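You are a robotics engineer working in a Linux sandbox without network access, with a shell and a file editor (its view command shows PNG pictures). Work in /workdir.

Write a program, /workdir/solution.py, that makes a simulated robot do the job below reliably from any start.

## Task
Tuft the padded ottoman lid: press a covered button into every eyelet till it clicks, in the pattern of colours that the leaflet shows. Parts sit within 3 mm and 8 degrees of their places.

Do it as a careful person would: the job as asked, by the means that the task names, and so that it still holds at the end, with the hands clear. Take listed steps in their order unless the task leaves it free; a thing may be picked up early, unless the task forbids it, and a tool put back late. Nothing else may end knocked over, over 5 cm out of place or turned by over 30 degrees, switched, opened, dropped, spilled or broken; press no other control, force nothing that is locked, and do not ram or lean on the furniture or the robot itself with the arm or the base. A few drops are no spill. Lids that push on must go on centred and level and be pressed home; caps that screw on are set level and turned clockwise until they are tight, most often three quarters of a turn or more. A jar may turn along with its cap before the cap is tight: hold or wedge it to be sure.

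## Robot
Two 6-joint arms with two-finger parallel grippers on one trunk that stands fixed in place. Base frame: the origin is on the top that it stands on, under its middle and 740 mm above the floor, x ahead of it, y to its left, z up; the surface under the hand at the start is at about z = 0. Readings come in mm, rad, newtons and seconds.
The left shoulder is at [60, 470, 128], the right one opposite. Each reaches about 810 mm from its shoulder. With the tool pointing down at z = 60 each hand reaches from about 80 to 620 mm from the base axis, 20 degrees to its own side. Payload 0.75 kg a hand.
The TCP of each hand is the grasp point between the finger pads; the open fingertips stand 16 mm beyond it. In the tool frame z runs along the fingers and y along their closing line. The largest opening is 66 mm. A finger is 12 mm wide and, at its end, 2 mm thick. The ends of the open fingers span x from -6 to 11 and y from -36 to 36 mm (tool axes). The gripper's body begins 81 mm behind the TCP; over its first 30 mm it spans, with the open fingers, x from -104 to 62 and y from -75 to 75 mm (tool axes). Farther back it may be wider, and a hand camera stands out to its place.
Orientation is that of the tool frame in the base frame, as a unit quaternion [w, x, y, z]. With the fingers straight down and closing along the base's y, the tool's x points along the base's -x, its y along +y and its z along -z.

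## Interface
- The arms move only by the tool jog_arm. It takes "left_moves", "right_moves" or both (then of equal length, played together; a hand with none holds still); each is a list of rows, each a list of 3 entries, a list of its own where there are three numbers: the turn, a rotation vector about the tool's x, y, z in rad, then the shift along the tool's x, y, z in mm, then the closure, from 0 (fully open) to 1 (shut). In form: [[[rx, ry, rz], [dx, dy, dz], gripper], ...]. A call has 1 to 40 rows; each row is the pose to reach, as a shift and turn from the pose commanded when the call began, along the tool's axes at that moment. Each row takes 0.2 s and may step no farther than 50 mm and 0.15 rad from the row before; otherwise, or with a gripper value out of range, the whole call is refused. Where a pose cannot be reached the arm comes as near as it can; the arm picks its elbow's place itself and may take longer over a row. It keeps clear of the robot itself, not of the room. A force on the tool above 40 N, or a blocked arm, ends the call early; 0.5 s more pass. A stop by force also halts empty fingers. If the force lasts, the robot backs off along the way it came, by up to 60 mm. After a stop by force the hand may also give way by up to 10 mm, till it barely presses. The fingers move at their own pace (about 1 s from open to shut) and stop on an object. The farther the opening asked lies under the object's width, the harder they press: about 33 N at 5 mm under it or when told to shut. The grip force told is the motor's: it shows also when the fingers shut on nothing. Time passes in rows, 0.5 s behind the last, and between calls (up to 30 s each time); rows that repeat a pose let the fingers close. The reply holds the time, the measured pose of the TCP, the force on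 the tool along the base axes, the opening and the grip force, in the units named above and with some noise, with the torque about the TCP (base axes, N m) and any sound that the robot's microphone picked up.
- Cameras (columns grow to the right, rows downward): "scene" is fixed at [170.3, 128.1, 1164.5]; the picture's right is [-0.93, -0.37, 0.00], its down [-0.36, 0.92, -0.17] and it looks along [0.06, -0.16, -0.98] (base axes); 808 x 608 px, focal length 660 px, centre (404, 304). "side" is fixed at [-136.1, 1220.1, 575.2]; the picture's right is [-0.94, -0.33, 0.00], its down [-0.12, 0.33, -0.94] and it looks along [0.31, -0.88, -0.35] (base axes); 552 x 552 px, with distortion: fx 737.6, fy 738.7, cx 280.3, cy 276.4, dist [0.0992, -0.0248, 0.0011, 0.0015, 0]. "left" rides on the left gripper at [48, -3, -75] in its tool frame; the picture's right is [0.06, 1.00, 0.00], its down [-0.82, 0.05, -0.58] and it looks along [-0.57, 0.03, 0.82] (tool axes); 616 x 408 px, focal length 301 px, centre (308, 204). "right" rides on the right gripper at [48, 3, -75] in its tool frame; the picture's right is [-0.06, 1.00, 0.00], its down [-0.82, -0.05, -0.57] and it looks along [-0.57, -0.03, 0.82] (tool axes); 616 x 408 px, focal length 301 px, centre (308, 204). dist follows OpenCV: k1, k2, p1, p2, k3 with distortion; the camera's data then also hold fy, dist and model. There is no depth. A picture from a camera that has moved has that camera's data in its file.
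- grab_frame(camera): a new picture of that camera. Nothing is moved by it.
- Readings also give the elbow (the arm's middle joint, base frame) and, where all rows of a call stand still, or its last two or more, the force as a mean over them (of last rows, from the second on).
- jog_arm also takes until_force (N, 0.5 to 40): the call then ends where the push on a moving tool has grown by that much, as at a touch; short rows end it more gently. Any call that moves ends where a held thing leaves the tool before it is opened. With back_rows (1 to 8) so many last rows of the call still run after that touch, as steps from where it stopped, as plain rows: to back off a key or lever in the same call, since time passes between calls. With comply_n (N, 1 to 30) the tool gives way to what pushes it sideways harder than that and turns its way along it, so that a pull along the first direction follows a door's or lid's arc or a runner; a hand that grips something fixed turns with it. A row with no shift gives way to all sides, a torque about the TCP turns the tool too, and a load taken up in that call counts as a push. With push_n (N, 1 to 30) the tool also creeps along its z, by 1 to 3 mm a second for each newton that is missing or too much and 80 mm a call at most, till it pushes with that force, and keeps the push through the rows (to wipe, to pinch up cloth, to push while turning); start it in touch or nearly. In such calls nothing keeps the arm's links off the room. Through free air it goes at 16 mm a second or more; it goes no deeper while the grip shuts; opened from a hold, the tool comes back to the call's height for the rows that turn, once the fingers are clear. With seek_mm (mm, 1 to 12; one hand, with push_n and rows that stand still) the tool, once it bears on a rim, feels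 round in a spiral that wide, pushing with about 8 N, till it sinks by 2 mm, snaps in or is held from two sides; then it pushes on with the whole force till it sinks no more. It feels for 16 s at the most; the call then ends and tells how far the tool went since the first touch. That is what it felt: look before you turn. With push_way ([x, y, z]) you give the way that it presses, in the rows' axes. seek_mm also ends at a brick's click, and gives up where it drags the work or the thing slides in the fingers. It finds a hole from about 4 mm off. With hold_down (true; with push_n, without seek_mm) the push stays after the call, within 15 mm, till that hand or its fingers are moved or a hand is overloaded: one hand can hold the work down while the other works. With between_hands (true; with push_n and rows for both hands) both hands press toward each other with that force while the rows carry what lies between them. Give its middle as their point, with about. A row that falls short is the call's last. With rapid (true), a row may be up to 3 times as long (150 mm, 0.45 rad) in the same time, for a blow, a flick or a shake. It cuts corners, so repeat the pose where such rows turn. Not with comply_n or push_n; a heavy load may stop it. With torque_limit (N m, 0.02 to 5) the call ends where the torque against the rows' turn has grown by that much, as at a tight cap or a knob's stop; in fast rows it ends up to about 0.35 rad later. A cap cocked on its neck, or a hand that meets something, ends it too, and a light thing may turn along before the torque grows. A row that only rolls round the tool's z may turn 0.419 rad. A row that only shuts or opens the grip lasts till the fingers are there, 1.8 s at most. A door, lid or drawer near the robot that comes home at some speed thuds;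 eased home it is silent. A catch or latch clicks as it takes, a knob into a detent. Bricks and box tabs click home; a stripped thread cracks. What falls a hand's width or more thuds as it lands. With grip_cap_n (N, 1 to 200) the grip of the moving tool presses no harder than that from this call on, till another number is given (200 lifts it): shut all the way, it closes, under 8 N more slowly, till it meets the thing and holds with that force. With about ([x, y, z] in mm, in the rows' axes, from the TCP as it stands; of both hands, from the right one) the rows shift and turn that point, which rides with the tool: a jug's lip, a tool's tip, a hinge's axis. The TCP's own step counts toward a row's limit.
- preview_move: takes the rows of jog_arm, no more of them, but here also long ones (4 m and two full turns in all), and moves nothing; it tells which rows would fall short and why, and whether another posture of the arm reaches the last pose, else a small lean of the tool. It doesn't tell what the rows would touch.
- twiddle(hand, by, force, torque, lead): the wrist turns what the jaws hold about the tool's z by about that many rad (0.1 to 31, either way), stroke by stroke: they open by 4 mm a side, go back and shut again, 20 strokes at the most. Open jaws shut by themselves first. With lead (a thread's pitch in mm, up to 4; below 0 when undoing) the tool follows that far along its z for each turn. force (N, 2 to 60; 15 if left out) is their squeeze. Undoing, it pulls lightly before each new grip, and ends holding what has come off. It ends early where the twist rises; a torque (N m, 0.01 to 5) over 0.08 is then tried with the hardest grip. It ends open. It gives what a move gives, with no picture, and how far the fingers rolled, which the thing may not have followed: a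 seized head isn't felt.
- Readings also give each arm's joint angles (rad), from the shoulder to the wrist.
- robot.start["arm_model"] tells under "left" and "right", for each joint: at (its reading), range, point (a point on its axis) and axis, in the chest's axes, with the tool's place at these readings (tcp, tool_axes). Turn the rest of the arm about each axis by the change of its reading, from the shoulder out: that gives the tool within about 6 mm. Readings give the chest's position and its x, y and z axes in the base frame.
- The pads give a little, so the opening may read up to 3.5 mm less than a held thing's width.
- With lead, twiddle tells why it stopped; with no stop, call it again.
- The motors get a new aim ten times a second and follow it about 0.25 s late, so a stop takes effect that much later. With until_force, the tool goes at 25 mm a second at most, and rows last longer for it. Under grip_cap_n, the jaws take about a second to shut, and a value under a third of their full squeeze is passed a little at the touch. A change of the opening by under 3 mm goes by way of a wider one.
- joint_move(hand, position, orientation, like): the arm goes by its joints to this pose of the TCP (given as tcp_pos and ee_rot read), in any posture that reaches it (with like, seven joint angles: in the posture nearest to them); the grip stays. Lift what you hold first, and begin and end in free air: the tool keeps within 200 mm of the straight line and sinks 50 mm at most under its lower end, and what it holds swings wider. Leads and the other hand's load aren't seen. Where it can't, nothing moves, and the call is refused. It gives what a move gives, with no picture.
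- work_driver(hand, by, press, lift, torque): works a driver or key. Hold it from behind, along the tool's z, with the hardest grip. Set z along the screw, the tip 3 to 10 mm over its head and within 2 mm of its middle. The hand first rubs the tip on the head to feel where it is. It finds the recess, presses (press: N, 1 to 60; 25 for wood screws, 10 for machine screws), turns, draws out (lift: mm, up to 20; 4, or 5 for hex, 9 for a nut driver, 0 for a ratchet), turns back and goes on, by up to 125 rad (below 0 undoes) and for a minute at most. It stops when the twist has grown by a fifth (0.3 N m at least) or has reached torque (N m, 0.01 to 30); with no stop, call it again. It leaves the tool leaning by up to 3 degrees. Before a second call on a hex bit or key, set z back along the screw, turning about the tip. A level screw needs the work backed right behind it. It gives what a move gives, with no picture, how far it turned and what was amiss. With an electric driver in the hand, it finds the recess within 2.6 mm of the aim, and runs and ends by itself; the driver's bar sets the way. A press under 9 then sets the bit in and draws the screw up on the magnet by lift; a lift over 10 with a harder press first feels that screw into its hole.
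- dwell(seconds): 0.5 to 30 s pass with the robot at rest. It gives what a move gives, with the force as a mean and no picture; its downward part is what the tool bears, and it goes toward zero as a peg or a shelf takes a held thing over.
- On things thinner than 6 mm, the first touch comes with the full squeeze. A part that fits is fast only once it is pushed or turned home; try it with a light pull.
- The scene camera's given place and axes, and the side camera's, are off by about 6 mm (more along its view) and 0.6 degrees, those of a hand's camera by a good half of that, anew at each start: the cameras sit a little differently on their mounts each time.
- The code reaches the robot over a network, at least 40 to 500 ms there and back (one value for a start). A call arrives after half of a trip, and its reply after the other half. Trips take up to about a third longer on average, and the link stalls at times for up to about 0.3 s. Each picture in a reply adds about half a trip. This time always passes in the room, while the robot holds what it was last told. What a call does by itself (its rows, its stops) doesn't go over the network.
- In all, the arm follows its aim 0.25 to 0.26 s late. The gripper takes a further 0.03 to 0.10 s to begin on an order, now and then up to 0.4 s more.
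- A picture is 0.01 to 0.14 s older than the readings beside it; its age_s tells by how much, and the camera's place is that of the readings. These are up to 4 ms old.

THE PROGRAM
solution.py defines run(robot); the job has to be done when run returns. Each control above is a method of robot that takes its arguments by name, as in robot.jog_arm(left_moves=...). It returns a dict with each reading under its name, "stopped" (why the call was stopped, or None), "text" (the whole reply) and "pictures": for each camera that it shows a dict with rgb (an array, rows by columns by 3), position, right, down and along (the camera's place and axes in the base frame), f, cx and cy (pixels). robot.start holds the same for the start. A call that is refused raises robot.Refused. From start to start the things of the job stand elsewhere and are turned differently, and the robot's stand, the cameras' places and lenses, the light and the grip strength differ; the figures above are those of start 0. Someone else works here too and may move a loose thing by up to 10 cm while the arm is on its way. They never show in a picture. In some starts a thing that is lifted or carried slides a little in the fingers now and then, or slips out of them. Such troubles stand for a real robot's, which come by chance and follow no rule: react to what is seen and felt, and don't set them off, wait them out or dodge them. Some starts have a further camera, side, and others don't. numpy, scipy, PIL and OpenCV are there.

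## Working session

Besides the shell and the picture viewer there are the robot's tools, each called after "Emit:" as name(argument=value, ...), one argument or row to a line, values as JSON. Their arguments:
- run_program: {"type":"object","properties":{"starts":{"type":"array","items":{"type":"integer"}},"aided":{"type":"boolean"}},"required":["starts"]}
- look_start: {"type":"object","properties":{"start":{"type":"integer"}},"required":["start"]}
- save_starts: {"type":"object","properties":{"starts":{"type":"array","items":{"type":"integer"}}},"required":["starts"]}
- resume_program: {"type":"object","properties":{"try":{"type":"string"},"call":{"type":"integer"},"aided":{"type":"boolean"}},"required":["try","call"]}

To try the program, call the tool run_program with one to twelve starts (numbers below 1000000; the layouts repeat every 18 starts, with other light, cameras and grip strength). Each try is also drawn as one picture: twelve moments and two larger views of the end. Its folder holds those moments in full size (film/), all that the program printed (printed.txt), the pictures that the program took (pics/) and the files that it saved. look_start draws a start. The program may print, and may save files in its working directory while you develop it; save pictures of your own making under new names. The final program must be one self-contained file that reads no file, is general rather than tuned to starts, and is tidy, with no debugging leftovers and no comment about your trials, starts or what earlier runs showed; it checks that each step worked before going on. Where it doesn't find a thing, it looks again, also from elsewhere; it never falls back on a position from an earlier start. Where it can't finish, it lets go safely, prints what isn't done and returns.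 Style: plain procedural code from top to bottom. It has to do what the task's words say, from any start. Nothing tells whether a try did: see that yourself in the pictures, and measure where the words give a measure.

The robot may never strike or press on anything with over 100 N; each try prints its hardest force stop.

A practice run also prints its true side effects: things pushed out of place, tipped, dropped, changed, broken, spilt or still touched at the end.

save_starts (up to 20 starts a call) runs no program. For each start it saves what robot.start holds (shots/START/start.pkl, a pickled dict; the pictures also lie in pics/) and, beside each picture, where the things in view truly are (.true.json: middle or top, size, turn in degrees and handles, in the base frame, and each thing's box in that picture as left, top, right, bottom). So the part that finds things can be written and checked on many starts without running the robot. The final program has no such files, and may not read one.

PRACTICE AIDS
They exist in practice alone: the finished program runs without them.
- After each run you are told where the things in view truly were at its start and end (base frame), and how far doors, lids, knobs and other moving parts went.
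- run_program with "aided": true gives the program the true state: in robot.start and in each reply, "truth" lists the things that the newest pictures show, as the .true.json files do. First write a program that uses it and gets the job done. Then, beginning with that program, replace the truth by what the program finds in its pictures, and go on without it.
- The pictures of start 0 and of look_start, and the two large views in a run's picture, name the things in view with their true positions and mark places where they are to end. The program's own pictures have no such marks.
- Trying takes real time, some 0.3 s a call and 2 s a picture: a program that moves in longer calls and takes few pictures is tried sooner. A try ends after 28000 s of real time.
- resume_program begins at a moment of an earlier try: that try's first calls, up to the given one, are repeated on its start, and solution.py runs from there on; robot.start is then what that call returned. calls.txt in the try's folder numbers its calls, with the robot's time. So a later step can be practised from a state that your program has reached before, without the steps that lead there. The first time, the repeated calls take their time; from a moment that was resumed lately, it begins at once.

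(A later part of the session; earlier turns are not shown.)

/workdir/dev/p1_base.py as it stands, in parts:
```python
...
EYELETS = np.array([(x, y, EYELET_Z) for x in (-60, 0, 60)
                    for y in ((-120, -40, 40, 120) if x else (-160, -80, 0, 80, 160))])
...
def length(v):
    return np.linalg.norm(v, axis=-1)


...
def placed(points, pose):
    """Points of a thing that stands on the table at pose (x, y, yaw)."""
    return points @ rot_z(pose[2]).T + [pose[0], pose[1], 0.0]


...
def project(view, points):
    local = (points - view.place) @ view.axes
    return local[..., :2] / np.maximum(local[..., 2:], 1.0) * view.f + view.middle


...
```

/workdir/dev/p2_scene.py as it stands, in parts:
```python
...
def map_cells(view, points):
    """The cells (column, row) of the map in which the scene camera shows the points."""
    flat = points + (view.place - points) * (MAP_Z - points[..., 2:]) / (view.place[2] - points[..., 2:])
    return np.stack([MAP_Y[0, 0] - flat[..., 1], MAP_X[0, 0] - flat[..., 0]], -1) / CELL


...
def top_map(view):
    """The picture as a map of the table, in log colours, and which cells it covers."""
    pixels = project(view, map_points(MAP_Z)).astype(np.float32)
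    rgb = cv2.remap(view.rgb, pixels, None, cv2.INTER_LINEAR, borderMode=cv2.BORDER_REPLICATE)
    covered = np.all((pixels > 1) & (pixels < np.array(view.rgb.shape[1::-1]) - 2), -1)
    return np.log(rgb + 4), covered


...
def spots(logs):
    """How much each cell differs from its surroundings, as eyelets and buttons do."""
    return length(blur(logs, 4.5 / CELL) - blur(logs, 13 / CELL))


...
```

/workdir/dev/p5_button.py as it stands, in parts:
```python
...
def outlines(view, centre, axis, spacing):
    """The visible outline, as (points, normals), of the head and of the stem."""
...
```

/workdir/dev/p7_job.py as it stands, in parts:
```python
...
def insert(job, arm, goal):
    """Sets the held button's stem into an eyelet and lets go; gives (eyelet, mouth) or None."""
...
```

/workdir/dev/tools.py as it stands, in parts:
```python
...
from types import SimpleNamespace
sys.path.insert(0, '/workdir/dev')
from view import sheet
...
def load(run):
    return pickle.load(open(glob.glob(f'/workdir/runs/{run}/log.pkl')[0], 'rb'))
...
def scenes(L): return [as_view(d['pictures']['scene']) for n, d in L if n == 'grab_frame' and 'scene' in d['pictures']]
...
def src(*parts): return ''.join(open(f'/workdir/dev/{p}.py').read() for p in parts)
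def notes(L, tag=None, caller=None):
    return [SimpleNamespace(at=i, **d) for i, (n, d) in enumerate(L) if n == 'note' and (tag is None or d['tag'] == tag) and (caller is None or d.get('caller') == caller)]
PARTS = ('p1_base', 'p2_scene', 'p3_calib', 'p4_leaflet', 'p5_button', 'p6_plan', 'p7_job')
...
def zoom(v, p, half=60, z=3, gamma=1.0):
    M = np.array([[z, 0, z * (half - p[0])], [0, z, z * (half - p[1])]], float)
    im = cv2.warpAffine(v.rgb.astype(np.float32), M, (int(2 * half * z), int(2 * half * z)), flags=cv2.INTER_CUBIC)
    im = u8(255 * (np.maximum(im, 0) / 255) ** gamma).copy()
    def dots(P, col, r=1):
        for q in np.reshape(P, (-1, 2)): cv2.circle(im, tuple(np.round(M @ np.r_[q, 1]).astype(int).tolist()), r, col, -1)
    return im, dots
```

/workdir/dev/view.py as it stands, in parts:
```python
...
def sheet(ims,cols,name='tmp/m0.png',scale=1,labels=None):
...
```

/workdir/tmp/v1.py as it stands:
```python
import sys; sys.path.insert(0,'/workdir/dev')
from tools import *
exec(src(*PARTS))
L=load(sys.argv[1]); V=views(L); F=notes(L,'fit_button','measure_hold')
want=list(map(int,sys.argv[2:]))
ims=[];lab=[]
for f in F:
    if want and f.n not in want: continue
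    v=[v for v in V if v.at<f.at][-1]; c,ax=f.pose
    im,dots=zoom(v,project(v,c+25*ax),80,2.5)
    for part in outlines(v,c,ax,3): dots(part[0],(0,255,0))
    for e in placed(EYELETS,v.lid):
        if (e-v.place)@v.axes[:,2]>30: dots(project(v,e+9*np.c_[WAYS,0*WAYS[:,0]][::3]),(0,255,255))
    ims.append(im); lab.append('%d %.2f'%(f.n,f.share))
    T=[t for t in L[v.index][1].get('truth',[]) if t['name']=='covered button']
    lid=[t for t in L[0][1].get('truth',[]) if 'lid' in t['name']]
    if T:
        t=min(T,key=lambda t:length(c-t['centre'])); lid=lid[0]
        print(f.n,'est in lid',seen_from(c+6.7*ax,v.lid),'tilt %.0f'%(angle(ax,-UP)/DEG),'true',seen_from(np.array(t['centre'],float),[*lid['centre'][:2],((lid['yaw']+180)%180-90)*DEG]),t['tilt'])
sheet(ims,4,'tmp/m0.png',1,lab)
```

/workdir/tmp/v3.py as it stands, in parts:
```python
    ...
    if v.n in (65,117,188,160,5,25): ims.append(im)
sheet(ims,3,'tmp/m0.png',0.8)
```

```bash
cd /workdir && cat > tmp/v5.py <<'E'
import sys; sys.path.insert(0,'/workdir/dev')
from tools import *
exec(src(*PARTS))
L=load(sys.argv[1]); S=scenes(L); N=notes(L,'survey')
print([ (t['centre'],t['yaw']) for t in L[0][1].get('truth',[]) if 'lid' in t['name']])
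ims=[]
for k in (0,1,-1):
    v=S[k]; job=N[k].job
    if job.scene is not None: v.place,v.axes=job.scene
    P=project(v,placed(EYELETS,job.lid))
    im,dots=zoom(v,P[6],130,2.5); dots(P,(0,255,0),2); ims.append(im)
    sp=spots(top_map(v)[0]); c=map_cells(v,placed(EYELETS,job.lid))
    im,dots=zoom(SimpleNamespace(rgb=np.tanh(sp/.35)[...,None].repeat(3,2)*255),c[6],130,2.5); dots(c,(255,0,0),2); ims.append(im)
sheet(ims,2,'tmp/m0.png',0.9)
E
python3 tmp/v5.py 010_start3
```

```text
[([386.0, 23.0, 25.0], -90.0)]
```

View /workdir/tmp/m0.png

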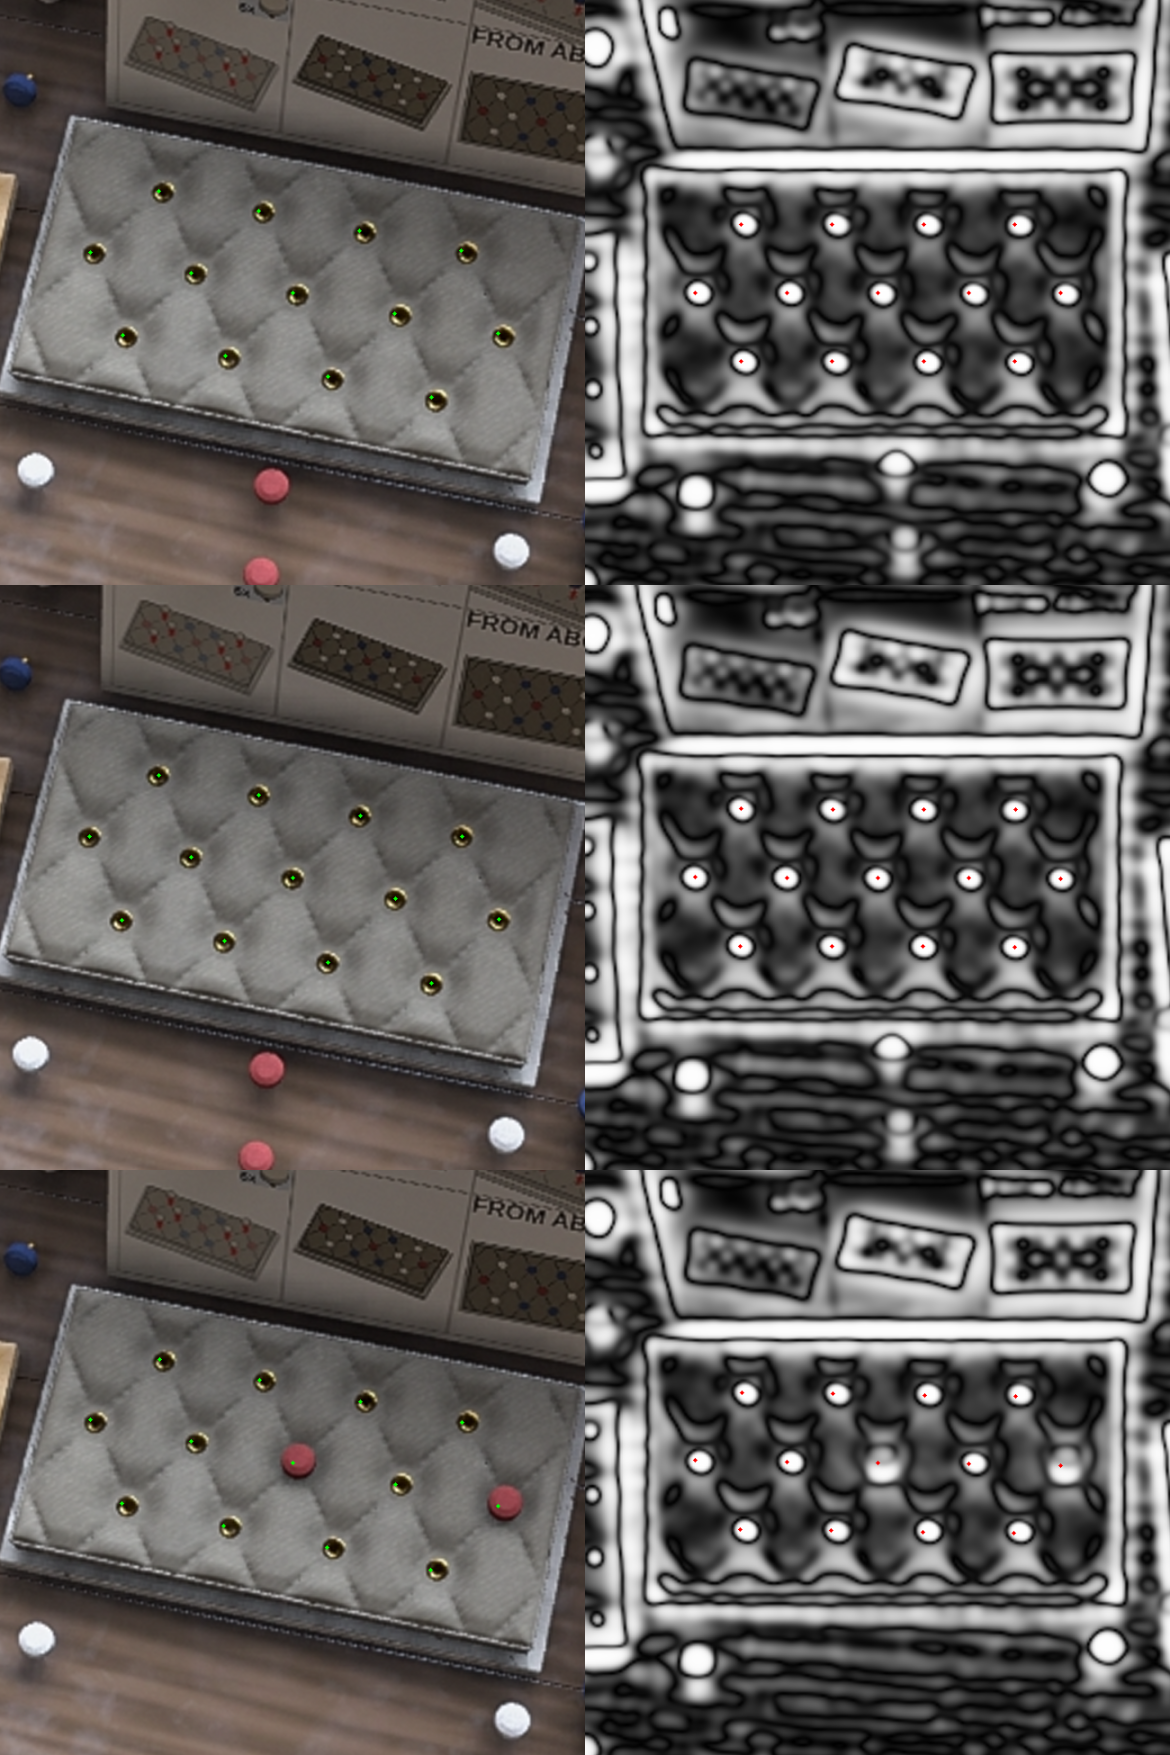

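```bash
cd /workdir && python3 tmp/v3.py 010_start3 | grep hover; python3 tmp/v1.py 010_start3; cat tmp/t17.py
```

```text
65 r hover 2 2 [-0.79 -1.18]
70 r hover 2 2 [-1.18 -1.09]
74 r hover 3 3 [-0.99 -1.23] pnp [0.74 0.56 0.05] [ 0.22  0.25 -0.41] rms 0.02 mid [  -1.27 -157.74   68.4 ] true z 68.0
78 r hover 3 3 [-1.06 -1.49] pnp [-0.53  0.59 -0.12] [ 0.26 -0.49 -0.31] rms 0.09 mid [  -1.56 -161.1    73.55] true z 72.0
86 r hover 3 3 [-0.97 -1.17] pnp [ 0.46  0.8  -0.09] [ 0.16  0.09 -0.4 ] rms 0.01 mid [  -0.49 -159.63   69.46] true z 69.0
90 r hover 3 3 [-0.87 -1.32] pnp [-0.66  0.89 -0.54] [ 0.26 -0.44 -0.41] rms 0.09 mid [  -0.14 -158.57   70.59] true z 69.0
117 r hover 3 3 [ 1.67 -3.75] pnp [-2.37  5.49 -1.5 ] [-0.07 -0.18 -0.85] rms 0.13 mid [ 2.84  0.7  71.89] true z 70.0
125 r hover 2 2 [ 2.16 -3.39]
131 r hover 3 3 [ 1.18 -3.43] pnp [-1.88  5.23 -1.23] [-0.12 -0.24 -0.75] rms 0.14 mid [-5.22  5.22 69.42] true z 68.0
139 r hover 3 3 [ 1.9  -3.56] pnp [-2.39  5.33 -1.32] [-0.04 -0.13 -0.82] rms 0.13 mid [-1.19  4.14 69.29] true z 67.0
160 r hover 4 4 [ 0.76 -3.98] pnp [-1.8   5.83 -1.73] [ 0.11 -0.24 -0.71] rms 0.12 mid [-2.59  3.21 70.08] true z 68.0
188 l hover 2 2 [ 1.69 -4.67]
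192 l hover 3 3 [ 1.8  -5.61] pnp [-1.2   6.03 -0.21] [-0.11 -0.16 -0.48] rms 0.03 mid [ -0.87 164.75  71.77] true z 70.0
196 l hover 3 3 [ 2.04 -5.94] pnp [-1.29  5.74 -0.34] [-0.   -0.03 -0.4 ] rms 0.02 mid [  0.1  163.88  74.49] true z 72.0
65 est in lid [   1.1  -160.23   68.56] tilt 1 true [  -2. -159.   67.] 1
70 est in lid [  -1.01 -160.86   70.51] tilt 0 true [  -3. -162.   70.] 1
74 est in lid [  -2.02 -158.14   68.44] tilt 0 true [  -4. -159.   68.] 1
78 est in lid [  -1.91 -161.69   72.92] tilt 0 true [  -4. -162.   72.] 1
86 est in lid [  -1.15 -160.21   69.51] tilt 0 true [  -4. -161.   69.] 2
90 est in lid [  -0.38 -159.35   70.44] tilt 0 true [  -3. -160.   69.] 2
117 est in lid [ 4.13 -4.01 73.32] tilt 1 true [ 2. -1. 70.] 1
125 est in lid [ 0.29 -0.96 69.35] tilt 6 true [-2.  2. 66.] 7
131 est in lid [-4.45  0.74 70.59] tilt 1 true [-6.  4. 68.] 1
139 est in lid [ 0.14 -0.43 70.56] tilt 7 true [-2.  3. 67.] 7
144 est in lid [  32.59 -449.9    41.86] tilt 52 true [  25. -446.   41.] 52
160 est in lid [-1.82 -2.12 71.48] tilt 1 true [-4.  2. 68.] 1
188 est in lid [  3.39 158.17  74.3 ] tilt 2 true [  2. 164.  73.] 3
192 est in lid [  0.61 159.35  71.73] tilt 2 true [  0. 166.  70.] 3
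196 est in lid [  1.77 158.58  74.79] tilt 1 true [  1. 165.  72.] 2
import sys; sys.path.insert(0,'/workdir/dev')
from tools import *
exec(src('p1_base'))
M=[]
for f in sys.argv[1:]:
    for g in sorted(glob.glob(f'/workdir/runs/{f}/log.pkl')):
        M+=[dict(d,run=g) for n,d in pickle.load(open(g,'rb')) if n=='note' and d['tag']=='move' and not d['stopped'] and not d['kw']][2:]
print(len(M))
E=np.array([forward(new_arm(m['arm']),m['q'])[0]-forward(new_arm(m['arm']),m['stops'][-1])[0] for m in M])
print('tcp err',E.mean(0),E.std(0),np.percentile(length(E),(50,90,100)))
D=np.array([m['cmd']-m['q'] for m in M]); Q=np.array([m['q'] for m in M]); lev=weight_lever(Q)
tr=np.array([m['stops'][-1]-(m['stops'][-2] if len(m['stops'])>1 else m['q0']) for m in M])
R=np.array([m['q']-m['stops'][-1] for m in M])
for j in range(6):
  for h in ('left','right'):
    k=(np.abs(tr[:,j])>0.02)&np.array([m['arm']==h for m in M]); s=np.sign(tr[k,j]); A=np.c_[np.ones(k.sum()),lev[k,j],s,s*np.abs(lev[k,j])]
    if j>2: A[:,3]=0
    c=np.linalg.lstsq(A,D[k,j],rcond=None)[0]
    print(j,h,k.sum(),'now mrad %.1f %.1f'%(1000*R[k,j].mean(),1000*R[k,j].std()),'fit',c*1000,'res %.1f'%(1000*(D[k,j]-A@c).std()), 'lev',lev[k,j].min().round(2),lev[k,j].max().round(2))
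```

```bash
cd /workdir && cat > tmp/v6.py <<'E'
import sys; sys.path.insert(0,'/workdir/dev')
from tools import *
exec(src(*PARTS))
L=load(sys.argv[1]); F=notes(L,'fit_button')
want=list(map(int,sys.argv[2:]))
ims=[];lab=[]
for f in F:
    if f.n not in want: continue
    v=f.view; c,ax=f.pose; s=v.f/length(c-v.place)
    im,dots=zoom(v,project(v,c+14*ax),int(28*s),280/int(28*s),0.8)
    for part in outlines(v,c,ax,1.5): dots(part[0],(0,255,0))
    for e in f.edges: dots(e,(255,255,0),2)
    ims.append(im); lab.append('%d %s %.2f'%(f.n,f.caller,f.share))
sheet(ims,3,'tmp/m0.png',1,lab)
E
python3 tmp/v6.py 010_start3 78 117 160 196 109 111 98
```

```text
(no output)
```

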